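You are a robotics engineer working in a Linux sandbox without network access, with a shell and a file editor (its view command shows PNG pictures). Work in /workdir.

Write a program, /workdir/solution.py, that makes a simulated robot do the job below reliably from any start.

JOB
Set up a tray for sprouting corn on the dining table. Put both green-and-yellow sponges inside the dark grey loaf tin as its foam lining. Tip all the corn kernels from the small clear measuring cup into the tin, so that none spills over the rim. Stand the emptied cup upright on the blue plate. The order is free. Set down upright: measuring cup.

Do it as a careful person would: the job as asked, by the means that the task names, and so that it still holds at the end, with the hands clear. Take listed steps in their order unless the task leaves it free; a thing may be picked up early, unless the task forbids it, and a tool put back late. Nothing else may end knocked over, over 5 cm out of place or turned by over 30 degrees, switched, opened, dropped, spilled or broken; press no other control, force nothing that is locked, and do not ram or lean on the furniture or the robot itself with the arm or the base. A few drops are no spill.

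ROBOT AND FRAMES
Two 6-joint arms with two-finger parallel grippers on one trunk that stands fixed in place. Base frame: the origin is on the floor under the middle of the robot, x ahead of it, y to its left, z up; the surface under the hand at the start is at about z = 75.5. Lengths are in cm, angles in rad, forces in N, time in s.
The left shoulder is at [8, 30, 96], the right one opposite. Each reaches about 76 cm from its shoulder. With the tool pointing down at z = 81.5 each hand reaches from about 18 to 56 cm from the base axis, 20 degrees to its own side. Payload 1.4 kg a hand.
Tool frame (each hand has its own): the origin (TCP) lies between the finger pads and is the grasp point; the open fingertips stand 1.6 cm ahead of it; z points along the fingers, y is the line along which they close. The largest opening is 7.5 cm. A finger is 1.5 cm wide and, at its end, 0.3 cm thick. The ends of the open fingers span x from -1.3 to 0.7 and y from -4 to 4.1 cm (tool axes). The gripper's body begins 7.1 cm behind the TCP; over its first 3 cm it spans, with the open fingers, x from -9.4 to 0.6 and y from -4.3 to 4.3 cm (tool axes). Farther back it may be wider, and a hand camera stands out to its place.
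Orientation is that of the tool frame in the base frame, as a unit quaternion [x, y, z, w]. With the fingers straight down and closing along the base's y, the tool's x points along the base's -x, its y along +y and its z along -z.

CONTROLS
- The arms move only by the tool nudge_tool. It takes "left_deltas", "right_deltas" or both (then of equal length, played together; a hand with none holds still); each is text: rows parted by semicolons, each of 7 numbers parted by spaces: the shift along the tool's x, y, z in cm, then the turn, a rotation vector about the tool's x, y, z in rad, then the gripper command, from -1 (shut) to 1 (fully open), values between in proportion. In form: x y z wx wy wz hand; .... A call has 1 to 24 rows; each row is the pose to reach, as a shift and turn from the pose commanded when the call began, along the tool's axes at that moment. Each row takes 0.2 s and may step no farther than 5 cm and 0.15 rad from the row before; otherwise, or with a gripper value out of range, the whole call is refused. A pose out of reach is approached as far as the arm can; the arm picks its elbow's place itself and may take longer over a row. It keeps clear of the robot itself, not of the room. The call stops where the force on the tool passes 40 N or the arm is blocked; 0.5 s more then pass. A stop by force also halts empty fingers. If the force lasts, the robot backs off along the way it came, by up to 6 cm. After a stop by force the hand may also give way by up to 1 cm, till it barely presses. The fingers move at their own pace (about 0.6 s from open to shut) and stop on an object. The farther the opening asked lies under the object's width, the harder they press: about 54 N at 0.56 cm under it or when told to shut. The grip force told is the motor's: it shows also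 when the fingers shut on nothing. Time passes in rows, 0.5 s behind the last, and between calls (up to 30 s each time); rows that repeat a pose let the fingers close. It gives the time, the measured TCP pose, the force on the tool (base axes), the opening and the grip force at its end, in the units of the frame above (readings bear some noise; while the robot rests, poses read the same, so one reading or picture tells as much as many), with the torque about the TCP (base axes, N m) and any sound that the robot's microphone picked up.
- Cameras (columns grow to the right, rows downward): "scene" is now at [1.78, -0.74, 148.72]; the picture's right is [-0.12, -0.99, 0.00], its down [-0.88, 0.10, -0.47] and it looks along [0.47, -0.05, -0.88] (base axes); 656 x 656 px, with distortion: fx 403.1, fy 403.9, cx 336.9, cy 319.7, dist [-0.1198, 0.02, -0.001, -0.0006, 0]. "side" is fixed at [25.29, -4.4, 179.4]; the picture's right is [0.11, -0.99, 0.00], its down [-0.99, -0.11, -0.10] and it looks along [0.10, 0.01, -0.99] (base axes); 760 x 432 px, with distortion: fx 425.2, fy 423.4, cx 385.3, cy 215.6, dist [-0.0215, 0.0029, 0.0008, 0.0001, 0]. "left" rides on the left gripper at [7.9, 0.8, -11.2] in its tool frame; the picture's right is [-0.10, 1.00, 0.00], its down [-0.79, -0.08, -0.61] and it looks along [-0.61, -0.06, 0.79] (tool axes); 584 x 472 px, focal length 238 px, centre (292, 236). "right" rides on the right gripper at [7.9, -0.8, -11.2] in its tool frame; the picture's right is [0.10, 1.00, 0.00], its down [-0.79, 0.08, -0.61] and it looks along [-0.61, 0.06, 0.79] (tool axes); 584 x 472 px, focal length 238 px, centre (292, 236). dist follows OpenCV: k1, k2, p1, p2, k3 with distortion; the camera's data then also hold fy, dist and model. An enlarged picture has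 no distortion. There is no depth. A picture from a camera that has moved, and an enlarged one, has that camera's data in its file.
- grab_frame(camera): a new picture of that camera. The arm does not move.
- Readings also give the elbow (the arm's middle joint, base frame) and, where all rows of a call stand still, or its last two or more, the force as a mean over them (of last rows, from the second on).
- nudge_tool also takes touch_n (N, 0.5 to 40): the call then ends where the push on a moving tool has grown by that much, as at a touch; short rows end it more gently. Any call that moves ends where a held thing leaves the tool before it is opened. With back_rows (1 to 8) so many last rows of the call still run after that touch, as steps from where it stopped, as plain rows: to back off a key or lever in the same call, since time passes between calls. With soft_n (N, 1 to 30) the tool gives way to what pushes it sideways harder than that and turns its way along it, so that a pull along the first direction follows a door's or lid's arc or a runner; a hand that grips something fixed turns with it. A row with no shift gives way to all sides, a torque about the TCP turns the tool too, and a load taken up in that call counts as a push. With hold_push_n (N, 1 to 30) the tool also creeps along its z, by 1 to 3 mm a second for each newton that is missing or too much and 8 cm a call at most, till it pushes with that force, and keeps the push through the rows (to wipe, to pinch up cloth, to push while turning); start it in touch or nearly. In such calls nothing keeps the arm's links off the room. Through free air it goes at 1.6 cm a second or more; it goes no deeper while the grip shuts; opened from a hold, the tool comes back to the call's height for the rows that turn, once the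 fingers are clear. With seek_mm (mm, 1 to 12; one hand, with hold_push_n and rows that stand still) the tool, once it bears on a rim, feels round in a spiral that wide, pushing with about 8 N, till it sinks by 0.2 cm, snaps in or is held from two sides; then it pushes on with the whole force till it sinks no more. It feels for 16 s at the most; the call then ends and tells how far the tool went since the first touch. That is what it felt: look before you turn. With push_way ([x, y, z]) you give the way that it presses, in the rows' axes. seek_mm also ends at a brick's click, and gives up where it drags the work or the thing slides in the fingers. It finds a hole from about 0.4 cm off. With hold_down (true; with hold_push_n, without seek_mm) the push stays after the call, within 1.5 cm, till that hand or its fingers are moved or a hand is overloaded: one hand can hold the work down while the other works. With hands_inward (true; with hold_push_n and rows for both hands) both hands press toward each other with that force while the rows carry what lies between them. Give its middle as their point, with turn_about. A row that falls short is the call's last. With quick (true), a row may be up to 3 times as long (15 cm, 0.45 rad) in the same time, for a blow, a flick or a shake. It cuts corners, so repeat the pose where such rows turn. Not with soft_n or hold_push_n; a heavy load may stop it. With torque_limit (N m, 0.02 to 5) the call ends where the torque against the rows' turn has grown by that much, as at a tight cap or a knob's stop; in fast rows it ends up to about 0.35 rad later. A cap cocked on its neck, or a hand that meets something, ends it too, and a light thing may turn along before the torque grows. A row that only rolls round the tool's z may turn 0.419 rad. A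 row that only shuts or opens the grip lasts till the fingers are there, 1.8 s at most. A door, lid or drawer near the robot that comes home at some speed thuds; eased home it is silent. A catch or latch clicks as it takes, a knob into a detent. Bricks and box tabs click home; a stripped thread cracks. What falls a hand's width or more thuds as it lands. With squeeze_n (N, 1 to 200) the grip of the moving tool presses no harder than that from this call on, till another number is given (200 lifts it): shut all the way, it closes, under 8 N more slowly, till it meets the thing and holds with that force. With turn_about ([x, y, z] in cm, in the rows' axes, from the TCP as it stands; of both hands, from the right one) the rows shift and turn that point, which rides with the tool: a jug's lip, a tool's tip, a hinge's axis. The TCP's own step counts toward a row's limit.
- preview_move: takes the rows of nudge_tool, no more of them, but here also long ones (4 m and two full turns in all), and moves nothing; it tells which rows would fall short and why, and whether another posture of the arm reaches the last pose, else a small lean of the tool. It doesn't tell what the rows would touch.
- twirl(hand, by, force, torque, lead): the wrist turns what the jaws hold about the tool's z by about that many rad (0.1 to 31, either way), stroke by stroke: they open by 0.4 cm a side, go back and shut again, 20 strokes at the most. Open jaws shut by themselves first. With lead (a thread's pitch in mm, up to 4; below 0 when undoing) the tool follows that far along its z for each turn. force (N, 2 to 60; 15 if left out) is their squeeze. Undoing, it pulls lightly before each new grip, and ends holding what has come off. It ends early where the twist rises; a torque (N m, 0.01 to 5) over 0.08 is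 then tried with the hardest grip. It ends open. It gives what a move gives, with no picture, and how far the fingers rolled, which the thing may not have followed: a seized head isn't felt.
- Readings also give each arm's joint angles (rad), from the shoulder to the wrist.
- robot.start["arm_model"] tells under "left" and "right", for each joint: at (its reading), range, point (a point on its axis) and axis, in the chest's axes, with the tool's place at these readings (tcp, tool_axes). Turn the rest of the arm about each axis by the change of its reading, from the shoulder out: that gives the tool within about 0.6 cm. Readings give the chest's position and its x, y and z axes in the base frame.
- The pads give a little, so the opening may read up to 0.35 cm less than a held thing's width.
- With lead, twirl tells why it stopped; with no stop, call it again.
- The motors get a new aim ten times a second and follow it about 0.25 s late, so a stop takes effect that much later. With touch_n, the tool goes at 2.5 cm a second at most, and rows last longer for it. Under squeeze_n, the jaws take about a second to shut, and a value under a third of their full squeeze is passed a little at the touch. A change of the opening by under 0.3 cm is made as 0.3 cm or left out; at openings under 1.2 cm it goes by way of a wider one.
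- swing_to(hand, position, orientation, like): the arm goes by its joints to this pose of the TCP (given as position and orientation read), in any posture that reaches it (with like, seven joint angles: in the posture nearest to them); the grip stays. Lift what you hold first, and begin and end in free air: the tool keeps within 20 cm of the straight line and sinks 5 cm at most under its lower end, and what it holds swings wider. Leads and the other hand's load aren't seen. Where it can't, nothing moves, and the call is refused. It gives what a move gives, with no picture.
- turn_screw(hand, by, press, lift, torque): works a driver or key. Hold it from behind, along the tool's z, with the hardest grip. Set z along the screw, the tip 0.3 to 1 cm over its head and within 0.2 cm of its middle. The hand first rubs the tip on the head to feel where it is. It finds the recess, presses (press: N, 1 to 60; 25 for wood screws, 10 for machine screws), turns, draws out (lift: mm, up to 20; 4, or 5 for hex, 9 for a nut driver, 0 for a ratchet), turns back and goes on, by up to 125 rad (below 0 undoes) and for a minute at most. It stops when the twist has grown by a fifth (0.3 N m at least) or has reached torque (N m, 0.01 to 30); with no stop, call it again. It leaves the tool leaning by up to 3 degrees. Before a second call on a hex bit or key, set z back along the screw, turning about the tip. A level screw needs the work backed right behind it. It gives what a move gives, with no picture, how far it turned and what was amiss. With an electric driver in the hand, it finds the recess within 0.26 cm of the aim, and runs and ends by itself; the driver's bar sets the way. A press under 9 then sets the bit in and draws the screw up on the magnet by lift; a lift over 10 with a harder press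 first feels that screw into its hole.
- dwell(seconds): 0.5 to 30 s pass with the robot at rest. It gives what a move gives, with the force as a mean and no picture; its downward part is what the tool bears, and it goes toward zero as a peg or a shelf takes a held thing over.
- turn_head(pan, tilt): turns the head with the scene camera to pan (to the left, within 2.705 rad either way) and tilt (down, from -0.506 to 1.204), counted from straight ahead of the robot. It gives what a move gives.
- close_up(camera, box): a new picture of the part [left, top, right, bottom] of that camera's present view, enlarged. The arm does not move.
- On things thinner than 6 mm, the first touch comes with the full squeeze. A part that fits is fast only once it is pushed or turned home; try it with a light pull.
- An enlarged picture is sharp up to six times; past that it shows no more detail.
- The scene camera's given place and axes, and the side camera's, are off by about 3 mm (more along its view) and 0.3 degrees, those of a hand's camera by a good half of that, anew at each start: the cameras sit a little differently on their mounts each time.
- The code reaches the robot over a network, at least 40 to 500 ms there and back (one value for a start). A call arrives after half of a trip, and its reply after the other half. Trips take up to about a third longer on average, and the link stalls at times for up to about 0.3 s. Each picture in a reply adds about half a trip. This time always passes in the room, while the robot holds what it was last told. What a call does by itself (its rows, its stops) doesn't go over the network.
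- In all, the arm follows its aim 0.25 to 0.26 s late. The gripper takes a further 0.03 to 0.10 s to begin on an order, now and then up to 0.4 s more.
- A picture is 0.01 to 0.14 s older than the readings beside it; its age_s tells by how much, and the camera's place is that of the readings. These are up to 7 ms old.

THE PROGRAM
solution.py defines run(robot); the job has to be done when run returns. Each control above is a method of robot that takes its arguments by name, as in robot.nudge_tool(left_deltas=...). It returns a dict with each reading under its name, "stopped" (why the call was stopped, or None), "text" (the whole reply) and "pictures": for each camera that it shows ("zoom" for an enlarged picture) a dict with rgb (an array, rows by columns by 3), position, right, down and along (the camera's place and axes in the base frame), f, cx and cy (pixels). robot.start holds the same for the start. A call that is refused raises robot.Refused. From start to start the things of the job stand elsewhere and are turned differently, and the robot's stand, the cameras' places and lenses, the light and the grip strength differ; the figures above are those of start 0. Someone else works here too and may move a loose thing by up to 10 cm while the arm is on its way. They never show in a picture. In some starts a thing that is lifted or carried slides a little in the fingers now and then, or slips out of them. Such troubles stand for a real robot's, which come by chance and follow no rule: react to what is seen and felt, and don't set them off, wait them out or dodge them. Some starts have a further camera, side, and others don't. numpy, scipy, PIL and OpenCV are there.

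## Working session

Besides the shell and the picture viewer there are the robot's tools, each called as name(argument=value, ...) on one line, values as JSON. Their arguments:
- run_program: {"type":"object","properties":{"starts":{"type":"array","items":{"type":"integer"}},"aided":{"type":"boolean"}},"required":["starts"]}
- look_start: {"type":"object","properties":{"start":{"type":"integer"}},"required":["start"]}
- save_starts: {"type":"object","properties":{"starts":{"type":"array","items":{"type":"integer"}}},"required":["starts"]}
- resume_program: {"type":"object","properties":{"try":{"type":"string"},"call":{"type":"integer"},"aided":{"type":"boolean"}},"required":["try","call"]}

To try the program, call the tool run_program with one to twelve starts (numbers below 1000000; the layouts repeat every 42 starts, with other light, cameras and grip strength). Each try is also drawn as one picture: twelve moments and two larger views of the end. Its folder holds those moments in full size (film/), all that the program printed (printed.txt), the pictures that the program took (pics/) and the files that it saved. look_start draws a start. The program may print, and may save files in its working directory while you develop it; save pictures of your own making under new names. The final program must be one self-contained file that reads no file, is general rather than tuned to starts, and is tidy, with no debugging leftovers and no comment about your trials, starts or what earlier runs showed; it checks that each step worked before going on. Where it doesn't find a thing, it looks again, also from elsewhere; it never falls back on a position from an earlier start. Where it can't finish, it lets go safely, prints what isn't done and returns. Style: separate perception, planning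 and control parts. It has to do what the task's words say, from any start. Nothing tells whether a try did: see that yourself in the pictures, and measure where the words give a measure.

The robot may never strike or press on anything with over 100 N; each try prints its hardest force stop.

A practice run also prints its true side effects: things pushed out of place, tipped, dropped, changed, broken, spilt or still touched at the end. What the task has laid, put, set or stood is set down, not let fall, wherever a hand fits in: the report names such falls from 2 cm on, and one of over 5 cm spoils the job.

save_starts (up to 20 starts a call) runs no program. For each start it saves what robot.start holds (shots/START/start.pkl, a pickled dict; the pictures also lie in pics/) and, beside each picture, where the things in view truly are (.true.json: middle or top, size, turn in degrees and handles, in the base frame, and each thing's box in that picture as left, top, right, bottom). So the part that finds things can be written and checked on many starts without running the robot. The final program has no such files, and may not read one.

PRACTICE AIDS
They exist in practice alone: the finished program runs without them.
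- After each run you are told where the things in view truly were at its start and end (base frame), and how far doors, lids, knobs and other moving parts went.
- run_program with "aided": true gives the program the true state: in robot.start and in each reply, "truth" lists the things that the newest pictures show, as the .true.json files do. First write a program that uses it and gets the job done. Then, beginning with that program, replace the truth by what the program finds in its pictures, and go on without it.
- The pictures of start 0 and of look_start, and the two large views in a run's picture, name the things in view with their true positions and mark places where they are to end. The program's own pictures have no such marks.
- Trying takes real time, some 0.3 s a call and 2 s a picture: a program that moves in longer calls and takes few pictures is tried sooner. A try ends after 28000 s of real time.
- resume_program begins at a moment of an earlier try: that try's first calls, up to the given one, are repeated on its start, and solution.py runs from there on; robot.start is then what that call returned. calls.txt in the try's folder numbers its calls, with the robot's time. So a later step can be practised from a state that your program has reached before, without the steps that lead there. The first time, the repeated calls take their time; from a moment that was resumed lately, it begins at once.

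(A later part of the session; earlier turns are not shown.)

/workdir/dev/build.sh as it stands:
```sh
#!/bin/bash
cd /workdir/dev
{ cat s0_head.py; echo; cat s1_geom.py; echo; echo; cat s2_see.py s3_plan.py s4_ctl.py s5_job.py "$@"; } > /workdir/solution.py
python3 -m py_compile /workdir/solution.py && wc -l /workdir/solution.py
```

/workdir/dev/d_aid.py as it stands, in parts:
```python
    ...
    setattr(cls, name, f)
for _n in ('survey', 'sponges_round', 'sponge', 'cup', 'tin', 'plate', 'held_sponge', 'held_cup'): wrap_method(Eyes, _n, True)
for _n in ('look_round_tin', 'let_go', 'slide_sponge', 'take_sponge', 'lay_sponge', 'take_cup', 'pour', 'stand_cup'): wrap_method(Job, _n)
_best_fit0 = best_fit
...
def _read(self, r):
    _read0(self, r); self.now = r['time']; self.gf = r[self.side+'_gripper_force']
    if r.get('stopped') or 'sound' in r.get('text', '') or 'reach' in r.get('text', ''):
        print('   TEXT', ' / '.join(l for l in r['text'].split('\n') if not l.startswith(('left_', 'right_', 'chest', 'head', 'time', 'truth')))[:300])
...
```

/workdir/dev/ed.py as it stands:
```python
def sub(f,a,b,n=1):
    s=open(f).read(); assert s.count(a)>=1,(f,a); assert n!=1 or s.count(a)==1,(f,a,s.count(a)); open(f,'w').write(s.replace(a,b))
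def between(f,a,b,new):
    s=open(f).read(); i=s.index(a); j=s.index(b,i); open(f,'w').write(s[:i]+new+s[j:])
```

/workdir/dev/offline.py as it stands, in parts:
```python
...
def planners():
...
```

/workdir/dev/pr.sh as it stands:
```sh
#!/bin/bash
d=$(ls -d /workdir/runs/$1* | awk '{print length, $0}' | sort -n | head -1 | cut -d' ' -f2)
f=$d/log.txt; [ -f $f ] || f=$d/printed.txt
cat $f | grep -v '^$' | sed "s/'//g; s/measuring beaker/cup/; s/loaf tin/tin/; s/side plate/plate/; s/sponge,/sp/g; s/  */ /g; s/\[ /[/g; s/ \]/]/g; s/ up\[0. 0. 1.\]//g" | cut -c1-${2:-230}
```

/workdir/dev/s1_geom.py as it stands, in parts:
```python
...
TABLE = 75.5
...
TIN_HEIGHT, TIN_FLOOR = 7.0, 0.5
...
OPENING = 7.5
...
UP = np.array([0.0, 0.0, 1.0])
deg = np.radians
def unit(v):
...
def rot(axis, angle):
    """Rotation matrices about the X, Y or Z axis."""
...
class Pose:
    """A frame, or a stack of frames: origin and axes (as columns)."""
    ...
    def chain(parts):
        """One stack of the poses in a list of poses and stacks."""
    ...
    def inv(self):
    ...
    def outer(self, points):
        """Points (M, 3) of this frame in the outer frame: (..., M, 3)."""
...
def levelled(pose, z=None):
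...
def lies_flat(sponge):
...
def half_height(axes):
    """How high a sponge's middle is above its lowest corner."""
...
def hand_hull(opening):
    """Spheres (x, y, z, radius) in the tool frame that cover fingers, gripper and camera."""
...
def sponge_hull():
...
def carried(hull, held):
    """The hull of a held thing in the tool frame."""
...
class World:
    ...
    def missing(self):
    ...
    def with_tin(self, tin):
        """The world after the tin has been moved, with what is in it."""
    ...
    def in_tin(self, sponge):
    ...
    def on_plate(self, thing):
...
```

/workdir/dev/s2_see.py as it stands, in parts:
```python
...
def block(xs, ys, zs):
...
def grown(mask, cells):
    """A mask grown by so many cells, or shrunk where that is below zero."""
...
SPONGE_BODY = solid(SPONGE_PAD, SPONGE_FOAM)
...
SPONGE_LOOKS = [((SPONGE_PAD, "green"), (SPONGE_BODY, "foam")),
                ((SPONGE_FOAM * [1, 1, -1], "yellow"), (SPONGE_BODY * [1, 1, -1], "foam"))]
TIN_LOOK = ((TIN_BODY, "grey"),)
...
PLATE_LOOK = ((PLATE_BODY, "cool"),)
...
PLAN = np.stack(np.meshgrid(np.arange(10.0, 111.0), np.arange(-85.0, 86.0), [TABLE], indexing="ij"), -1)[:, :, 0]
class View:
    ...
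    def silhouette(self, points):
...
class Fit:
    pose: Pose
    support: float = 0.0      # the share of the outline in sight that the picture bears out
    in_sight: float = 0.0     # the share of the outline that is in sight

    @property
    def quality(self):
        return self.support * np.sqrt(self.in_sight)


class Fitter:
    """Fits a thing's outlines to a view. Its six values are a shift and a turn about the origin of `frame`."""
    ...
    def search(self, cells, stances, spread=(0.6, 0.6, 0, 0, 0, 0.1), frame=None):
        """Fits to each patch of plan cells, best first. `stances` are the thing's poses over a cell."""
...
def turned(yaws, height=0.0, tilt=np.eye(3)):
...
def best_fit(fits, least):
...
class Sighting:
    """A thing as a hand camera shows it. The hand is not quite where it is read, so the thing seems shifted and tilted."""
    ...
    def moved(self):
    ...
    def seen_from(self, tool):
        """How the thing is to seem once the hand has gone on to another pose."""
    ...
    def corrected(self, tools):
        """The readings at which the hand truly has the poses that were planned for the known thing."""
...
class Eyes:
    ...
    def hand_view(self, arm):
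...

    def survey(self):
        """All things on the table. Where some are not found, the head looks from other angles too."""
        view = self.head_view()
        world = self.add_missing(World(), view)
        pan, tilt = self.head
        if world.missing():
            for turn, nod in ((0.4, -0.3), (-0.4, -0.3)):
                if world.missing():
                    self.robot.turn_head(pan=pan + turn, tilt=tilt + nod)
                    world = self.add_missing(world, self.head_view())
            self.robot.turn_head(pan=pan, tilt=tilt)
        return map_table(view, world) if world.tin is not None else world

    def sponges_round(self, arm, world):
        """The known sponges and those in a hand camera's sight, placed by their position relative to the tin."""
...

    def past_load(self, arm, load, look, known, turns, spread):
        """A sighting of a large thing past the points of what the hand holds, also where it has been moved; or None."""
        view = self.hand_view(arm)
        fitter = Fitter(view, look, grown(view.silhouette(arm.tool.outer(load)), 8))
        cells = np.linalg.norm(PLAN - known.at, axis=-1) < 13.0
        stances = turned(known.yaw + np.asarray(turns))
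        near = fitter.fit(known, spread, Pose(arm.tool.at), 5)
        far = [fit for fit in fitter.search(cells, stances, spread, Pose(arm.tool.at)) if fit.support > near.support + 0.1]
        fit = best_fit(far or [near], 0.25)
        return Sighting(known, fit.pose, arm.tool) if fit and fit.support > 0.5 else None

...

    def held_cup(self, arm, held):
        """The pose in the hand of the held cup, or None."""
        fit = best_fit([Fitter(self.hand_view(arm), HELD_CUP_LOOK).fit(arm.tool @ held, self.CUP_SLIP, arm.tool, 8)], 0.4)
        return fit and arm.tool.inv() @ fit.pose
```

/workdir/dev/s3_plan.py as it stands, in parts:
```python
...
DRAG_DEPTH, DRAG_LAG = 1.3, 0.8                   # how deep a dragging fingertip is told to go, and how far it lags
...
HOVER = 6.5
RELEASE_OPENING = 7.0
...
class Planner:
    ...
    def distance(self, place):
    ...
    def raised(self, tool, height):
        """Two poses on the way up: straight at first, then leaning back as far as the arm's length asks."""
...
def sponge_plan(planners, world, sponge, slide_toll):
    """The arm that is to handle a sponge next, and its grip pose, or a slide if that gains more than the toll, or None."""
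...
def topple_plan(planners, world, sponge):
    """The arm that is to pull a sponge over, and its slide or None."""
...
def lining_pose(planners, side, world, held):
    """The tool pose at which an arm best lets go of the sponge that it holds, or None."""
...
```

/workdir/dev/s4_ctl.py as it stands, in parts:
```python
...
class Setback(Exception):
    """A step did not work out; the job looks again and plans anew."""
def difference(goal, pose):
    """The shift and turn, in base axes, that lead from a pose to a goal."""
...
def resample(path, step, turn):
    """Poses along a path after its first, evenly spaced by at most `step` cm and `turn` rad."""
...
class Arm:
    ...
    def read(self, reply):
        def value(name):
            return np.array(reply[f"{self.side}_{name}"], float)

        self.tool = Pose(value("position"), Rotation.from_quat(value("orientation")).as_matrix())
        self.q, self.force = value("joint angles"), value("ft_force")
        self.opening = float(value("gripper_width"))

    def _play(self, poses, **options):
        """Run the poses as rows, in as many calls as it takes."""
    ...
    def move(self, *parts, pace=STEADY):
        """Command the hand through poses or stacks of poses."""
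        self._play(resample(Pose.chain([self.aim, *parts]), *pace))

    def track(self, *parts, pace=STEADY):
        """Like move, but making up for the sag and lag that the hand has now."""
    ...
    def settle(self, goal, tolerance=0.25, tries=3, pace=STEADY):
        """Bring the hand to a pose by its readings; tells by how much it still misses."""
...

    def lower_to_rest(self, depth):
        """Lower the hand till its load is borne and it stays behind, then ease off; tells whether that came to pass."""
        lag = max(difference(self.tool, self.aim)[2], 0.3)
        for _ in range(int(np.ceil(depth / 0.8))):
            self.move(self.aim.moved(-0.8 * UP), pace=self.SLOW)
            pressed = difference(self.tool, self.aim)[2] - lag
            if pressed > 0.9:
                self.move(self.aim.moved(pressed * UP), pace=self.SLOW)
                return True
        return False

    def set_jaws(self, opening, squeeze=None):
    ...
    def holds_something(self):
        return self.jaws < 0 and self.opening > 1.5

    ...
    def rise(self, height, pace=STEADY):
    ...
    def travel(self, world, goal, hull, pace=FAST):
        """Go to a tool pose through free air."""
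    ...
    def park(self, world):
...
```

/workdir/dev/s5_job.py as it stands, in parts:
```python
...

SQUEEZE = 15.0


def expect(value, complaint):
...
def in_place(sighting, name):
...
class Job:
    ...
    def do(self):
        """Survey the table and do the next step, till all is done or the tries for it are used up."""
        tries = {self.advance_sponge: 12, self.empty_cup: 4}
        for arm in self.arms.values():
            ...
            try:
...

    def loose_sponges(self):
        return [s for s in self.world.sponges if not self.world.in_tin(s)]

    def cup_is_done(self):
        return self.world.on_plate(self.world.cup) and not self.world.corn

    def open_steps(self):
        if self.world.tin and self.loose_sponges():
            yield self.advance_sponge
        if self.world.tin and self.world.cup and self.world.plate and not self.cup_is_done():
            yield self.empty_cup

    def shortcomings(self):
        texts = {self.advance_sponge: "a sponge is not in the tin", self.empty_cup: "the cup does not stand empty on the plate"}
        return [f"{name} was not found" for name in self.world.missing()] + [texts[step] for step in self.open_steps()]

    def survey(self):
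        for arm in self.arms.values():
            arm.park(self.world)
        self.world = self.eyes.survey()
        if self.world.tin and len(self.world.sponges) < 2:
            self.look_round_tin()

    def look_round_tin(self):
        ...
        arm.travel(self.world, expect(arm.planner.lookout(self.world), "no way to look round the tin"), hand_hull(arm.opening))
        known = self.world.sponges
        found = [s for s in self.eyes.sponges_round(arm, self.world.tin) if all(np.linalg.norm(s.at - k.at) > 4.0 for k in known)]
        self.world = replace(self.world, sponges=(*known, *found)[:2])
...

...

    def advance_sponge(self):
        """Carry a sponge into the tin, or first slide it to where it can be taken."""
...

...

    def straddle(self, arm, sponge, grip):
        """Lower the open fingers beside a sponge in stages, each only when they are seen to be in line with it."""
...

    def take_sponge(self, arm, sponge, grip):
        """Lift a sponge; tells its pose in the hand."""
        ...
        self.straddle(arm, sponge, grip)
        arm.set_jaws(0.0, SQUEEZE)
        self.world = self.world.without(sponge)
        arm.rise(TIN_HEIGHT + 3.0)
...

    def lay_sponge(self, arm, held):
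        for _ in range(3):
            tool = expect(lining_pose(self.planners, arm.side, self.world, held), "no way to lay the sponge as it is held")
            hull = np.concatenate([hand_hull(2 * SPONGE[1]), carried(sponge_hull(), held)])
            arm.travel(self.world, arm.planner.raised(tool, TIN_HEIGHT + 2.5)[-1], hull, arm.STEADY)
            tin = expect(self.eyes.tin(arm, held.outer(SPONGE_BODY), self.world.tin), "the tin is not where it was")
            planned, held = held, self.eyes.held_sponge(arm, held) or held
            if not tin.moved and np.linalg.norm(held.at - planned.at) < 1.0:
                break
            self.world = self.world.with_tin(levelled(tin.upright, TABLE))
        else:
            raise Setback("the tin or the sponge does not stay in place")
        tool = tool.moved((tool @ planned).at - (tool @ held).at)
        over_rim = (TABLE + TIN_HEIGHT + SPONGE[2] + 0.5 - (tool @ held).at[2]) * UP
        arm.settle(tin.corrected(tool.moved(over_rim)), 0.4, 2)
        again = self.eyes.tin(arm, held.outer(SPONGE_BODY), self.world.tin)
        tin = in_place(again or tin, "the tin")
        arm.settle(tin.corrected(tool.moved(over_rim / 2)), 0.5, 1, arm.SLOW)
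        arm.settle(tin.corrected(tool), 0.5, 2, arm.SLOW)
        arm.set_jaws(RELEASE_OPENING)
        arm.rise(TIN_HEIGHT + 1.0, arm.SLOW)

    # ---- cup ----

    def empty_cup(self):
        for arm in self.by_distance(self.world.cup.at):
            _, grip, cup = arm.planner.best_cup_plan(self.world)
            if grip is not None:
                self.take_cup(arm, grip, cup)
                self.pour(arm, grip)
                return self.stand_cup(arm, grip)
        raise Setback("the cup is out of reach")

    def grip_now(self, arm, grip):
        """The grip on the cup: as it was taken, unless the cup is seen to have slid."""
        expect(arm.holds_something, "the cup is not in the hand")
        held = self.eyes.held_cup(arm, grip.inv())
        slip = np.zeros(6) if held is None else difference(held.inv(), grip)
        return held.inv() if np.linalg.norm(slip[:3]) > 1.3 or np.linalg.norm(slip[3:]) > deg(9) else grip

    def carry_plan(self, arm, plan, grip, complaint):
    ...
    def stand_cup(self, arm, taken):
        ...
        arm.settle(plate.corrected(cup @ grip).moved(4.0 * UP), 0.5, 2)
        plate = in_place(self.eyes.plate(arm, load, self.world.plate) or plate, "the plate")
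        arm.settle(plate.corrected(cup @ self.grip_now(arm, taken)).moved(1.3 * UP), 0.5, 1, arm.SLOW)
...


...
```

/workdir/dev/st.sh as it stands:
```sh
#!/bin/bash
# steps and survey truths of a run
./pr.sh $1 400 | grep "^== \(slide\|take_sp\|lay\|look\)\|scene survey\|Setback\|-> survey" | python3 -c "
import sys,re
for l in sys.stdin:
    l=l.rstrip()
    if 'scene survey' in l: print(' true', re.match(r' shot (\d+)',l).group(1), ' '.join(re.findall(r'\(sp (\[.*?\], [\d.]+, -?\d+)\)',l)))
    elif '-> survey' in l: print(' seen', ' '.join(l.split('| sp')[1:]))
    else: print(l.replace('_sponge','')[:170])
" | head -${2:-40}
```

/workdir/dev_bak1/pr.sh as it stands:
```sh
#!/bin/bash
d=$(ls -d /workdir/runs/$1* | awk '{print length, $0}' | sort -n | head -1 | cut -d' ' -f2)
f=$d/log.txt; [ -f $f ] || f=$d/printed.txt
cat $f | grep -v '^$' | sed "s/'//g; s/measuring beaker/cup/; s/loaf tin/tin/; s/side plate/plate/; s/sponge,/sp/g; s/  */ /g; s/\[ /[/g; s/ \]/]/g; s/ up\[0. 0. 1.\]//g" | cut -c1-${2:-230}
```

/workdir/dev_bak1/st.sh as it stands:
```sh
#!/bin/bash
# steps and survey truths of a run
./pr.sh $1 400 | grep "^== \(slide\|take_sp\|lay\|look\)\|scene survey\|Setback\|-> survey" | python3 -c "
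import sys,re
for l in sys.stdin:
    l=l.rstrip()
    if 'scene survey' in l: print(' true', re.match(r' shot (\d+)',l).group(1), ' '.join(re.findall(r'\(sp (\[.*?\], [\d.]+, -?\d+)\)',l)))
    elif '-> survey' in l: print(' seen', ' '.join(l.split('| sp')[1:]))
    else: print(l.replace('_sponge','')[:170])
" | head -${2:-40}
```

```bash
cd /workdir/dev; python3 - <<'E'
from ed import *
f='s4_ctl.py'
sub(f,'''        self.q, self.force = value("joint angles"), value("ft_force")
        self.opening = float(value("gripper_width"))
''','''        self.q = value("joint angles")
        self.opening, self.squeeze = float(value("gripper_width")), float(value("gripper_force"))
''')
sub(f,'return self.jaws < 0 and self.opening > 1.5','return self.jaws < 0.5 and self.opening > 1.5 and self.squeeze > 1.0')
sub(f,'''    def lower_to_rest(self, depth):''','''    @property
    def borne(self):
        """How far the hand stays above its aim."""
        return self.tool.at[2] - self.aim.at[2]

    def lower_to_rest(self, depth):''')
sub(f,'max(difference(self.tool, self.aim)[2], 0.3)','max(self.borne, 0.3)')
sub(f,'difference(self.tool, self.aim)[2] - lag','self.borne - lag')
f='s2_see.py'
between(f,'    def past_load(','    def held_cup(','''    def past_load(self, arm, load, look, known, last, turns, spread):
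        """A sighting of a large thing past the points of what the hand holds, also where it has been moved; or None."""
        view = self.hand_view(arm)
        fitter, frame = Fitter(view, look, grown(view.silhouette(arm.tool.outer(load)), 8)), Pose(arm.tool.at)
        near = fitter.fit(known, spread, frame, 5) if last is None else fitter.fit(last.seen_from(arm.tool), 0.45 * spread, frame, 5)
        cells = np.linalg.norm(PLAN - known.at, axis=-1) < 13.0
        far = [fit for fit in fitter.search(cells, turned(known.yaw + np.asarray(turns)), spread, frame) if fit.support > near.support + 0.1]
        fit = best_fit(far or [near], 0.25)
        return Sighting(known, fit.pose, arm.tool) if fit and fit.support > 0.5 else None

    def tin(self, arm, load, known, last=None):
        return self.past_load(arm, load, TIN_LOOK, known, last, deg(np.arange(-42, 43, 6)), self.HAND_ERROR)

    def plate(self, arm, load, known, last=None):
        return self.past_load(arm, load, PLATE_LOOK, known, last, [0.0], self.HAND_ERROR * self.ROUND)

    def held_sponge(self, arm, held):
        """The pose in the hand of a held sponge, or None. Only the strip between the fingers keeps its shape."""
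        view = self.hand_view(arm)
        aside = ~view.silhouette((arm.tool @ held).outer(block([-7, 8], [-1.3, 1.3], [-4, 3])))
        fits = [Fitter(view, look, aside).fit(arm.tool @ held, self.SPONGE_SLIP, arm.tool, 3) for look in SPONGE_LOOKS]
        fit = best_fit(fits, 0.2)
        return fit and arm.tool.inv() @ fit.pose

    def sponge_in_hand(self, arm, held):
        view = self.hand_view(arm)
        return view.cues["foam"][view.silhouette((arm.tool @ held).outer(SPONGE_BODY)) & ~view.hidden].mean() > 0.7

''')
f='s5_job.py'
sub(f,'SQUEEZE = 15.0\n','SPONGE_PINCH = 5.0        # opening of the jaws\nCUP_SQUEEZE = 15.0        # N\n')
sub(f,'''        arm.set_jaws(0.0, SQUEEZE)
        expect(abs''','''        arm.set_jaws(0.0, CUP_SQUEEZE)
        expect(abs''')
sub(f,'arm.set_jaws(0.0, SQUEEZE)','arm.set_jaws(SPONGE_PINCH)')
sub(f,'tries = {self.advance_sponge: 12, self.empty_cup: 4}','tries = {self.topple_sponge: 5, self.advance_sponge: 14, self.empty_cup: 4}')
between(f,'    def loose_sponges(','    def survey(','''    def loose_sponges(self):
        """The flat sponges that are not in the tin, the nearest first."""
        loose = [s for s in self.world.sponges if lies_flat(s) and not self.world.in_tin(s)]
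        return sorted(loose, key=lambda s: min(p.distance(s.at) for p in self.planners.values()))

    def cup_is_done(self):
        return self.world.on_plate(self.world.cup) and not self.world.corn

    def open_steps(self):
        if self.world.tin and not all(map(lies_flat, self.world.sponges)):
            yield self.topple_sponge
        if self.world.tin and self.loose_sponges():
            yield self.advance_sponge
        if self.world.tin and self.world.cup and self.world.plate and not self.cup_is_done():
            yield self.empty_cup

    def shortcomings(self):
        texts = {self.topple_sponge: "a sponge does not lie flat", self.advance_sponge: "a sponge is not in the tin",
                 self.empty_cup: "the cup does not stand empty on the plate"}
        return [f"{name} was not found" for name in self.world.missing()] + [texts[step] for step in self.open_steps()]

''')
between(f,'        known = self.world.sponges\n','        arm.park(self.world)\n\n    def let_go','''        self.world = replace(self.world, sponges=self.eyes.sponges_round(arm, self.world))
''')
between(f,'    def advance_sponge(','    def straddle(','''    def topple_sponge(self):
        sponge = next(s for s in self.world.sponges if not lies_flat(s))
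        side, slide = topple_plan(self.planners, self.world, sponge)
        self.slide_sponge(self.arms[side], sponge, expect(slide, "a standing sponge is out of reach"))

    def advance_sponge(self):
        """Carry a sponge into the tin, or first slide it to where it can be taken."""
        for sponge in self.loose_sponges():
            side, plan = sponge_plan(self.planners, self.world, sponge, 0.3 + 0.4 * self.slides)
            arm = self.arms[side]
            self.slides = self.slides + 1 if isinstance(plan, Slide) else 0
            if isinstance(plan, Slide):
                return self.slide_sponge(arm, sponge, plan)
            if plan is not None:
                return self.lay_sponge(arm, self.take_sponge(arm, sponge, plan))
        raise Setback("a sponge is out of reach")

    def slide_sponge(self, arm, sponge, slide):
        arm.set_jaws(0.0)
        arm.travel(self.world, slide.tools[0], hand_hull(0.0))
        seen = in_place(self.eyes.sponge(arm, sponge), "a sponge")
        arm.settle(seen.corrected(slide.tools[1]).moved(0.0 if slide.from_above else 2.5 * UP), 0.4, 2)
        seen = in_place(self.eyes.sponge(arm, sponge, seen) or seen, "a sponge")
        tools = seen.corrected(slide.tools)
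        if slide.from_above:
            arm.track(tools[2].moved(-DRAG_DEPTH * UP), pace=arm.SLOW)
            ease = max(arm.borne - DRAG_DEPTH - 1.0, 0.0) * UP
            arm.move(tools[2:].moved(arm.aim.at + ease - tools.at[2]), pace=arm.SLOW)
        else:
            arm.settle(tools[1], 0.4, 2)
            arm.track(tools[2:], pace=arm.SLOW)
            arm.move(arm.tool.moved(1.2 * unit(tools.at[-2] - tools.at[-1])))
        arm.rise(HOVER)

''')
between(f,'    def lay_sponge(','    # ---- cup ----','''    def lay_sponge(self, arm, held):
        tin, tool, held = self.bring_to_tin(arm, held)
        spot = tool @ held
        at_rim = TABLE + TIN_HEIGHT + half_height(spot.axes) - spot.at[2]
        for _ in range(3):
            for clearance in (2.0, 0.7):
                arm.settle(tin.corrected(tool).moved((at_rim + clearance) * UP), 0.3, 1)
                tin = in_place(self.eyes.tin(arm, held.outer(SPONGE_BODY), self.world.tin, tin) or tin, "the tin")
            held = self.sponge_now(arm, held)
            tool = tool.moved(spot.at - (tool @ held).at)
            miss = np.abs((arm.tool.at - tin.corrected(tool).at) @ self.world.tin.axes)
            if miss[0] < 0.7 and miss[1] < 0.35:
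                break
        arm.settle(tin.corrected(tool).moved(at_rim / 2 * UP), 0.5, 1, arm.SLOW)
        arm.settle(tin.corrected(tool), 0.5, 1, arm.SLOW)
        self.release_sponge(arm, held)

    def sponge_now(self, arm, held):
        expect(arm.holds_something, "the sponge is not in the hand")
        return self.eyes.held_sponge(arm, held) or held

    def bring_to_tin(self, arm, held):
        """Carry the sponge to above its spot; tells the tin's sighting, the tool pose for letting go, and the hold."""
        for _ in range(3):
            tool = expect(lining_pose(self.planners, arm.side, self.world, held), "no way to lay the sponge as it is held")
            hull = np.concatenate([hand_hull(SPONGE_PINCH), carried(sponge_hull(), held)])
            arm.travel(self.world, arm.planner.raised(tool, TIN_HEIGHT + 2.5)[-1], hull, arm.STEADY)
            planned, held = held, self.sponge_now(arm, held)
            tin = expect(self.eyes.tin(arm, held.outer(SPONGE_BODY), self.world.tin), "the tin is not where it was")
            slip = difference(held, planned)
            if not tin.moved and np.linalg.norm(slip[:3]) < 1.0 and np.linalg.norm(slip[3:]) < deg(10):
                return tin, tool.moved((tool @ planned).at - (tool @ held).at), held
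            if tin.moved:
                self.world = self.world.with_tin(levelled(tin.upright, TABLE))
        raise Setback("the tin or the sponge does not stay in place")

    def release_sponge(self, arm, held):
        """Open the jaws as far as the tin's walls allow while the hand rises, and see that the sponge stays behind."""
        down = arm.aim
        for twist in (0.0, 0.1, -0.1):
            arm.move(Pose(down.at, rot(Z, twist) @ down.axes), pace=arm.SLOW)
            arm.set_jaws(RELEASE_OPENING)
            arm.move(arm.tool.moved(1.8 * UP), pace=arm.SLOW)
            arm.set_jaws(OPENING)
            arm.rise(TIN_HEIGHT, arm.SLOW)
            if not self.eyes.sponge_in_hand(arm, held):
                return
        raise Setback("a sponge sticks between the fingers")

''')
sub(f,'self.eyes.plate(arm, load, self.world.plate) or plate','self.eyes.plate(arm, load, self.world.plate, plate) or plate')
f='d_aid.py'
sub(f,"'held_sponge', 'held_cup')","'held_sponge', 'held_cup', 'sponge_in_hand')")
sub(f,"'look_round_tin', 'let_go',","'look_round_tin', 'let_go', 'topple_sponge', 'release_sponge',")
sub(f,"self.gf = r[self.side+'_gripper_force']","self.gf = r[self.side+'_gripper_force']; self.force = np.array(r[self.side+'_ft_force'])")
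sub('s4_ctl.py','''        self._play(resample(Pose.chain([self.aim, *parts]), *pace))''','''        self._play(resample(Pose.chain([self.aim, *parts]), *pace))''')
E
./build.sh d_aid.py; grep -n "on_edge" s*.py
```

```text
1864 /workdir/solution.py
```

run_program(starts=[17], aided=true)

```text
start 17: the program ran to its end; ended at 378 s after 234 calls; force stops 0; side effects: none; picture: runs/019_start17/film.png
truly, at the start (base frame, cm): sponge middle [47.4, 3.0, 77.1]; loaf tin middle [60.9, -4.7, 79.0], turned 52.0 degrees; sponge middle [73.7, 13.3, 77.1]; measuring beaker middle [50.9, -25.2, 79.3], turned -86.0 degrees; side plate middle [29.9, -11.5, 76.6], turned -141.0 degrees; salt shaker middle [59.3, -32.0, 81.5], turned -135.0 degrees; pepper shaker middle [62.9, -35.6, 81.5], turned -135.0 degrees; serving turntable middle [68.6, -26.2, 77.7], turned to -0.0 degrees (shut 0.0, open 360.0)
truly, at the end (base frame, cm): sponge middle [63.3, -1.5, 78.1]; loaf tin middle [60.8, -4.7, 79.0], turned 51.0 degrees; sponge middle [58.0, -8.2, 78.1]; measuring beaker middle [29.4, -11.1, 79.8], turned -53.0 degrees; side plate middle [29.9, -11.5, 76.6], turned -141.0 degrees
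truly, parts that move: serving turntable turns from 0 (shut) to 360 (open) degrees: -0 at the start, -0 to -0 on the way, -0 at the end
take lay release slide slide slide slide !! the left arm was stopped: stopped in row 12 (left hand): the arm was blocked (hand on something outside); the commanded pose is now the measured one. let_go slide slide slide slide take lay release take_cup pour stand_cup
```

```bash
cd /workdir/dev; sed -i 's/(slide\\|take_sp\\|lay\\|look\\)/(slide\\|take_sp\\|lay\\|look\\|topple\\)/' st.sh; ./st.sh 019_start17 60 | sed 's/\[63.3, -1.5, 78.1\], [0-9.]*, -*[0-9]* //' | cut -c1-150; ./pr.sh 019_start17 200 | awk '/^== slide_sponge/{n++} n==1||n==4' | grep -v "fits\|shot" | cut -c1-170 | head -28
```

```text
 true 3 [47.4, 3.0, 77.1], 78.7, 38 [73.7, 13.3, 77.1], 78.7, 67
 seen  [73.64 13.4 77.1] yaw68   [47.42 3.03 77.1] yaw38
== take ([47.42 3.03 77.1] yaw38, [47.42 3.03 78.31] yaw-142 up[0.51 0.39 -0.77])
== lay ([0.69 -0. 1.44] yaw180 up[-0.61 0. -0.79])
 true 18 [63.4, -1.5, 78.1], 80.2, 142 [73.7, 13.3, 77.1], 78.7, 67
 seen  [73.64 13.4 77.1] yaw68   [64.1 -1.57 77.63] yaw145 up[-0.05 -0.04 1.]
== slide ([73.64 13.4 77.1] yaw68, Slide above=False from [72.45 18.71 77.92] to [67.02 13.17 77.92] end [72.13 9.64 77.1] yaw118)
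 true 24 [63.4, -1.5, 78.1], 80.2, 142 [74.7, 12.7, 77.1], 78.7, -94
 seen  [74.62 12.82 77.1] yaw86   [64.09 -1.57 77.65] yaw145 up[-0.05 -0.04 1.]
== slide ([74.62 12.82 77.1] yaw86, Slide above=False from [71.87 17.91 77.92] to [68.39 10.97 77.92] end [74.33 8.78 77.1] yaw136)
 true 30 [63.4, -1.5, 78.1], 80.2, 142 [75.2, 12.1, 77.1], 78.7, -82
 seen  [75.17 12.17 77.1] yaw99   [64.1 -1.57 77.64] yaw145 up[-0.05 -0.04 1.]
== slide ([75.17 12.17 77.1] yaw99, Slide above=True from [75.14 12.04 79.72] to [65.06 15.9 79.72] end [65.83 15.74 77.1] yaw99)
 true 36 [63.4, -1.5, 78.1], 80.2, 142 [75.1, 12.0, 77.1], 78.7, -82
 seen  [75.06 12.16 77.1] yaw98   [64.09 -1.57 77.65] yaw145 up[-0.05 -0.04 1.]
== slide ([75.06 12.16 77.1] yaw98, Slide above=True from [75.03 12.02 79.72] to [65. 16.02 79.72] end [65.77 15.87 77.1] yaw98)
Setback: the left arm was stopped: stopped in row 12 (left hand): the arm was blocked (hand on something outside); the commanded pose is now the measu
 true 42 [63.4, -1.5, 78.1], 80.2, 142 [75.1, 12.0, 77.1], 78.7, -82
 seen  [75.06 12.16 77.1] yaw98   [64.07 -1.57 77.66] yaw145 up[-0.06 -0.04 1.]
== slide ([75.06 12.16 77.1] yaw98, Slide above=True from [75.04 12.02 79.72] to [65. 16.01 79.72] end [65.77 15.85 77.1] yaw98)
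 true 48 [63.4, -1.5, 78.1], 80.2, 142 [75.1, 12.0, 77.1], 78.7, -82
 seen  [75.06 12.16 77.1] yaw98   [64.07 -1.56 77.65] yaw145 up[-0.06 -0.04 1.]
== slide ([75.06 12.16 77.1] yaw98, Slide above=True from [75.04 12.02 79.72] to [65. 16.01 79.72] end [65.77 15.86 77.1] yaw98)
 true 54 [63.4, -1.5, 78.1], 80.2, 142 [75.1, 12.0, 77.1], 78.7, -82
 seen  [75.06 12.16 77.1] yaw98   [64.1 -1.57 77.64] yaw145 up[-0.05 -0.05 1.]
== slide ([75.06 12.16 77.1] yaw98, Slide above=True from [75.04 12.01 79.72] to [65. 16.02 79.72] end [65.77 15.86 77.1] yaw98)
 true 60 [63.4, -1.5, 78.1], 80.2, 142 [65.0, 16.4, 77.1], 78.7, -92
 seen  [64.95 16.55 77.1] yaw88   [64.1 -1.57 77.64] yaw145 up[-0.05 -0.04 1.]
== slide ([64.95 16.55 77.1] yaw88, Slide above=True from [65.43 18. 79.95] to [55.9 12.91 79.95] end [56.12 11.84 77.1] yaw88)
 true 66 [63.4, -1.5, 78.1], 80.2, 142 [57.3, 12.8, 77.1], 78.7, -94
 seen  [57.25 12.92 77.1] yaw85   [64.09 -1.57 77.64] yaw145 up[-0.05 -0.04 1.]
== take ([57.25 12.92 77.1] yaw85, [57.25 12.92 78.42] yaw80 up[0. -0.71 -0.7])
== lay ([0.67 -0.11 0.87] yaw-0 up[-0.69 0.09 -0.72])
 true 81 [58.0, -8.2, 78.1], 79.8, -39
 seen  [63.96 -1.57 77.64] yaw145 up[-0.06 -0.04 1.]   [58.46 -8.3 77.78] yaw143 up[-0.01 -0.06 1.]
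 true 93 [58.0, -8.2, 78.1], 79.8, -39
 seen  [63.96 -1.57 77.65] yaw145 up[-0.06 -0.04 1.]   [58.51 -8.31 77.75] yaw143 up[-0. -0.07 1.]
== slide_sponge ([73.64 13.4 77.1] yaw68, Slide above=False from [72.45 18.71 77.92] to [67.02 13.17 77.92] end [72.13 9.64 77.1] yaw118)
 t51.9 left n1 at[27.36 44.72 133.28] off[-0.09 0.05 0.2] [0.2 -0.4 0.1] F[0. 0.5 0.7] w0.0 gf40.1 room0.64
 t58.4 left n26 at[72.93 20.87 82.19] off[-0.27 0.31 -0.23] [0. 1. 0.2] F[-10.3 0. 1.4] w0.0 gf40.2 room0.46
 -> sponge (0.2s) seen [73.09 13.32 76.44] yaw67 up[0.05 -0.02 1.] upright [73.4 13.22 76.6] shift [-0.24 -0.18 -0.5] moved False
 t59.5 left n1 at[73.61 20.62 80.72] off[0.18 0.54 0.58] [0.1 -0.2 0.6] F[-10.8 0.7 1.4] w0.0 gf40.2 room0.24
 t60.3 left n1 at[73.23 20.34 80.03] off[0.24 0.49 0.7] [0.3 -0.4 0.6] F[0.2 0.7 1.2] w0.0 gf40.1 room0.25
 -> sponge (0.1s) seen [73.2 13.24 76.44] yaw67 up[0.06 -0.02 1.] upright [73.4 13.19 76.56] shift [-0.24 -0.21 -0.54] moved False
 t61.6 left n2 at[73.06 20.22 77.44] off[0.15 0.35 0.77] [0.4 -0.7 0.4] F[0.7 -0.4 1.4] w0.0 gf40.3 room0.24
 t64.3 left n10 at[66.34 13.02 75.75] off[-0.29 0.24 -0.85] [0.1 1.1 -0.3] F[8. -0.9 -3.7] w0.0 gf39.7 room0.70
 t65.1 left n1 at[66.92 13.72 76.32] off[0.03 -0.37 0.57] [-0.1 -0.5 -0.3] F[-6.2 -0.1 1.5] w0.0 gf40.1 room0.72
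 t66.3 left n3 at[66.58 13.68 81.87] off[-0.34 -0.04 -0.95] [0.2 0.9 -0.2] F[-4.6 0.8 -1.2] w0.0 gf39.9 room0.72
 t72.8 left n26 at[27.5 44.78 133.06] off[0.05 0.11 -0.02] [-0.1 -0.1 0.] F[0.3 0.2 3.7] w0.0 gf40.1 room0.64
 -> survey (1.8s) tin [61.02 -4.7 75.5] yaw51 | plate [29.83 -11.51 75.5] yaw-0 | cup [50.89 -25.14 75.5] yaw0 corn True | sp [74.62 12.82 77.1] yaw86 | sp [64.09 -1.57 7
== slide_sponge ([75.06 12.16 77.1] yaw98, Slide above=True from [75.03 12.02 79.72] to [65. 16.02 79.72] end [65.77 15.87 77.1] yaw98)
 t142.4 left n28 at[75.67 12.32 88.77] off[0.64 0.3 3.05] [-0.9 -3. -0.4] F[10.5 -2.7 1.8] w0.0 gf40.8 room0.14
 -> sponge (0.2s) seen [75.08 12.14 76.21] yaw96 up[0.06 0.01 1.] upright [75.83 12.27 76.2] shift [0.77 0.1 -0.9] moved False
 TEXT left hand out of reach, approached as far as the arm can: row 3 (row 3: the arm is stretched; short by 1.4 cm and 0.017 rad) / left joints allow a turn about the to
 t144.0 left n4 at[75.09 12.27 81.25] off[0. 0. 0.] [0. 0. 0.] F[4.7 -0.9 -2.] w0.0 gf40.6 room0.00
 TEXT left hand out of reach, approached as far as the arm can: row 1 (row 1: the arm is stretched; short by 1.1 cm and 0.017 rad) / left joints allow a turn about the to
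 t144.8 left n1 at[75.38 12.2 81.58] off[0. 0. 0.] [0. 0. 0.] F[5.5 -1.5 -1.9] w0.0 gf40.1 room0.01
 -> sponge (0.2s) None
 TEXT left hand out of reach, approached as far as the arm can: row 3 (row 3: the arm is stretched; short by 0.9 cm and 0.0 rad) / left joints allow a turn about the tool
 t146.3 left n5 at[75.98 12.03 82.41] off[0. 0. 0.] [0. 0. 0.] F[1.2 -1. 1.1] w0.0 gf40.2 room0.00
 TEXT left joints allow a turn about the tools z of: [3.84, -0.349] / stops so far: 1 / stopped in row 12 (left hand): the arm was blocked (hand on something outside); th
 t149.9 left n12 at[66.64 15.87 82.83] off[0. 0. 0.] [0. 0. 0.] F[-6.2 1.2 -0.5] w0.0 gf39.9 room0.39
Setback: the left arm was stopped: stopped in row 12 (left hand): the arm was blocked (hand on something outside); the commanded pose is now the measured one.
== let_go ()
 t151.1 left n3 at[66.61 15.87 88.56] off[-0.03 0. -0.77] [0.3 0.8 0.] F[1.4 0.1 -3.6] w0.0 gf40.6 room0.39
```

```bash
cd /workdir/dev; ./pr.sh 019_start17 200 | awk '/^== slide_sponge/{n++} n==3||n==7' | grep -v "fits" | sed 's/\[(.*//' | cut -c1-150 | grep -v "zoom\|survey" | head -32; python3 lg.py 019_start17 4 400 22,23,34,35,40,41,58,59; ls ../runs/019_start17/film
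```

```text
== slide_sponge ([75.17 12.17 77.1] yaw99, Slide above=True from [75.14 12.04 79.72] to [65.06 15.9 79.72] end [65.83 15.74 77.1] yaw99)
 t112.3 left n28 at[75.14 12.24 86.4] off[-0. 0.2 0.68] [-0.2 -0.2 -0.] F[-15.6 3.7 1.9] w0.0 gf40.0 room0.12
 shot 34 left sponge 
 -> sponge (0.1s) seen [75.32 12.28 76.04] yaw97 up[0.06 0.01 1.] upright [75.96 12.42 76.07] shift [0.79 0.25 -1.03] moved False
 TEXT left hand out of reach, approached as far as the arm can: row 3 (row 3: the arm is stretched; short by 2.1 cm and 0.017 rad) / left joints allow
 t113.9 left n3 at[74.92 12.05 80.09] off[0. 0. 0.] [0. 0. 0.] F[3.3 -0.2 -3.] w0.0 gf40.1 room-0.00
 TEXT left hand out of reach, approached as far as the arm can: row 1 (row 1: the arm is stretched; short by 1.0 cm and 0.017 rad) / left joints allow
 t114.7 left n1 at[75.45 11.95 81.17] off[0. 0. 0.] [0. 0. 0.] F[1.1 -2. -1.3] w0.0 gf40.0 room0.01
 shot 35 left sponge 
 -> sponge (0.1s) seen [75.24 12.42 75.34] yaw96 up[0.07 0.01 1.] upright [75.67 12.48 75.35] shift [0.49 0.31 -1.75] moved False
 TEXT left hand out of reach, approached as far as the arm can: row 3 (row 3: the arm is stretched; short by 0.9 cm and 0.0 rad) / left joints allow a
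 t116.2 left n5 at[74.66 12.32 77.91] off[0. 0. 0.] [0. 0. 0.] F[5.1 -1.7 -2.1] w0.0 gf40.1 room0.01
 t119.2 left n12 at[67.48 15.77 82.68] off[2.71 -0.88 4.77] [-2.7 -9.3 -0.1] F[4.5 -3.7 -0.6] w0.0 gf39.6 room0.40
 t120.8 left n5 at[67.33 15.91 89.28] off[-0.15 0.14 0.1] [-0.4 -0.5 -0.] F[-2.2 -0.4 -1.4] w0.0 gf40.3 room0.38
 t127.3 left n26 at[26.39 45.55 133.03] off[-1.06 0.88 -0.05] [-0.4 -2.2 0.2] F[2.4 -1.9 -0.6] w0.0 gf39.6 room0.64
== slide_sponge ([75.06 12.16 77.1] yaw98, Slide above=True from [75.04 12.01 79.72] to [65. 16.02 79.72] end [65.77 15.86 77.1] yaw98)
 t229.8 left n29 at[74.3 12.44 83.77] off[-0.74 0.43 -1.95] [0.8 2.9 0.2] F[-7.7 1.6 1.4] w0.0 gf40.3 room0.14
 shot 58 left sponge 
 -> sponge (0.1s) seen [75.39 12.07 76.02] yaw96 up[0.05 0.01 1.] upright [75.8 12.12 76.09] shift [0.74 -0.04 -1.01] moved False
 TEXT left hand out of reach, approached as far as the arm can: row 2 (row 2: the arm is stretched; short by 0.9 cm and 0.017 rad) / left joints allow
 t231.1 left n2 at[74.88 11.87 79.86] off[0. 0. 0.] [0. 0. 0.] F[0.7 -0.9 -1.4] w0.0 gf39.7 room0.00
 TEXT left hand out of reach, approached as far as the arm can: row 1 (row 1: the arm is stretched; short by 0.8 cm and 0.017 rad) / left joints allow
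 t231.9 left n1 at[75.74 11.75 81.54] off[0. 0. 0.] [0. 0. 0.] F[-2.9 0.8 3.] w0.0 gf40.0 room0.00
 shot 59 left sponge 
 -> sponge (0.2s) seen [75.17 12.5 76.45] yaw96 up[0.05 0.01 1.] upright [75.45 12.53 76.43] shift [0.39 0.37 -0.67] moved False
 t233.8 left n4 at[74.71 12.42 75.89] off[-0.71 0.03 -1.86] [0.3 1.9 -0.1] F[-0.1 0. -0.4] w0.0 gf40.3 room-0.01
 t236.6 left n11 at[68.16 15.82 82.16] off[2.62 -0.95 4.41] [-3.1 -9. 0.1] F[5.1 -3.1 0.7] w0.0 gf40.5 room0.40
 t238.2 left n5 at[68.01 16.11 87.43] off[-0.15 0.29 -1.23] [0.3 1.6 -0.3] F[6.6 -1.9 -1.1] w0.0 gf40.0 room0.38
 t244.6 left n26 at[28.52 44.97 133.32] off[1.07 0.3 0.24] [-0.1 1.2 0.2] F[2. -2.5 -4.6] w0.0 gf40.1 room0.64
00_0s.png
01_16s.png
02_41s.png
03_57s.png
04_82s.png
05_111s.png
06_150s.png
07_187s.png
08_228s.png
09_272s.png
10_331s.png
11_378s.png
```

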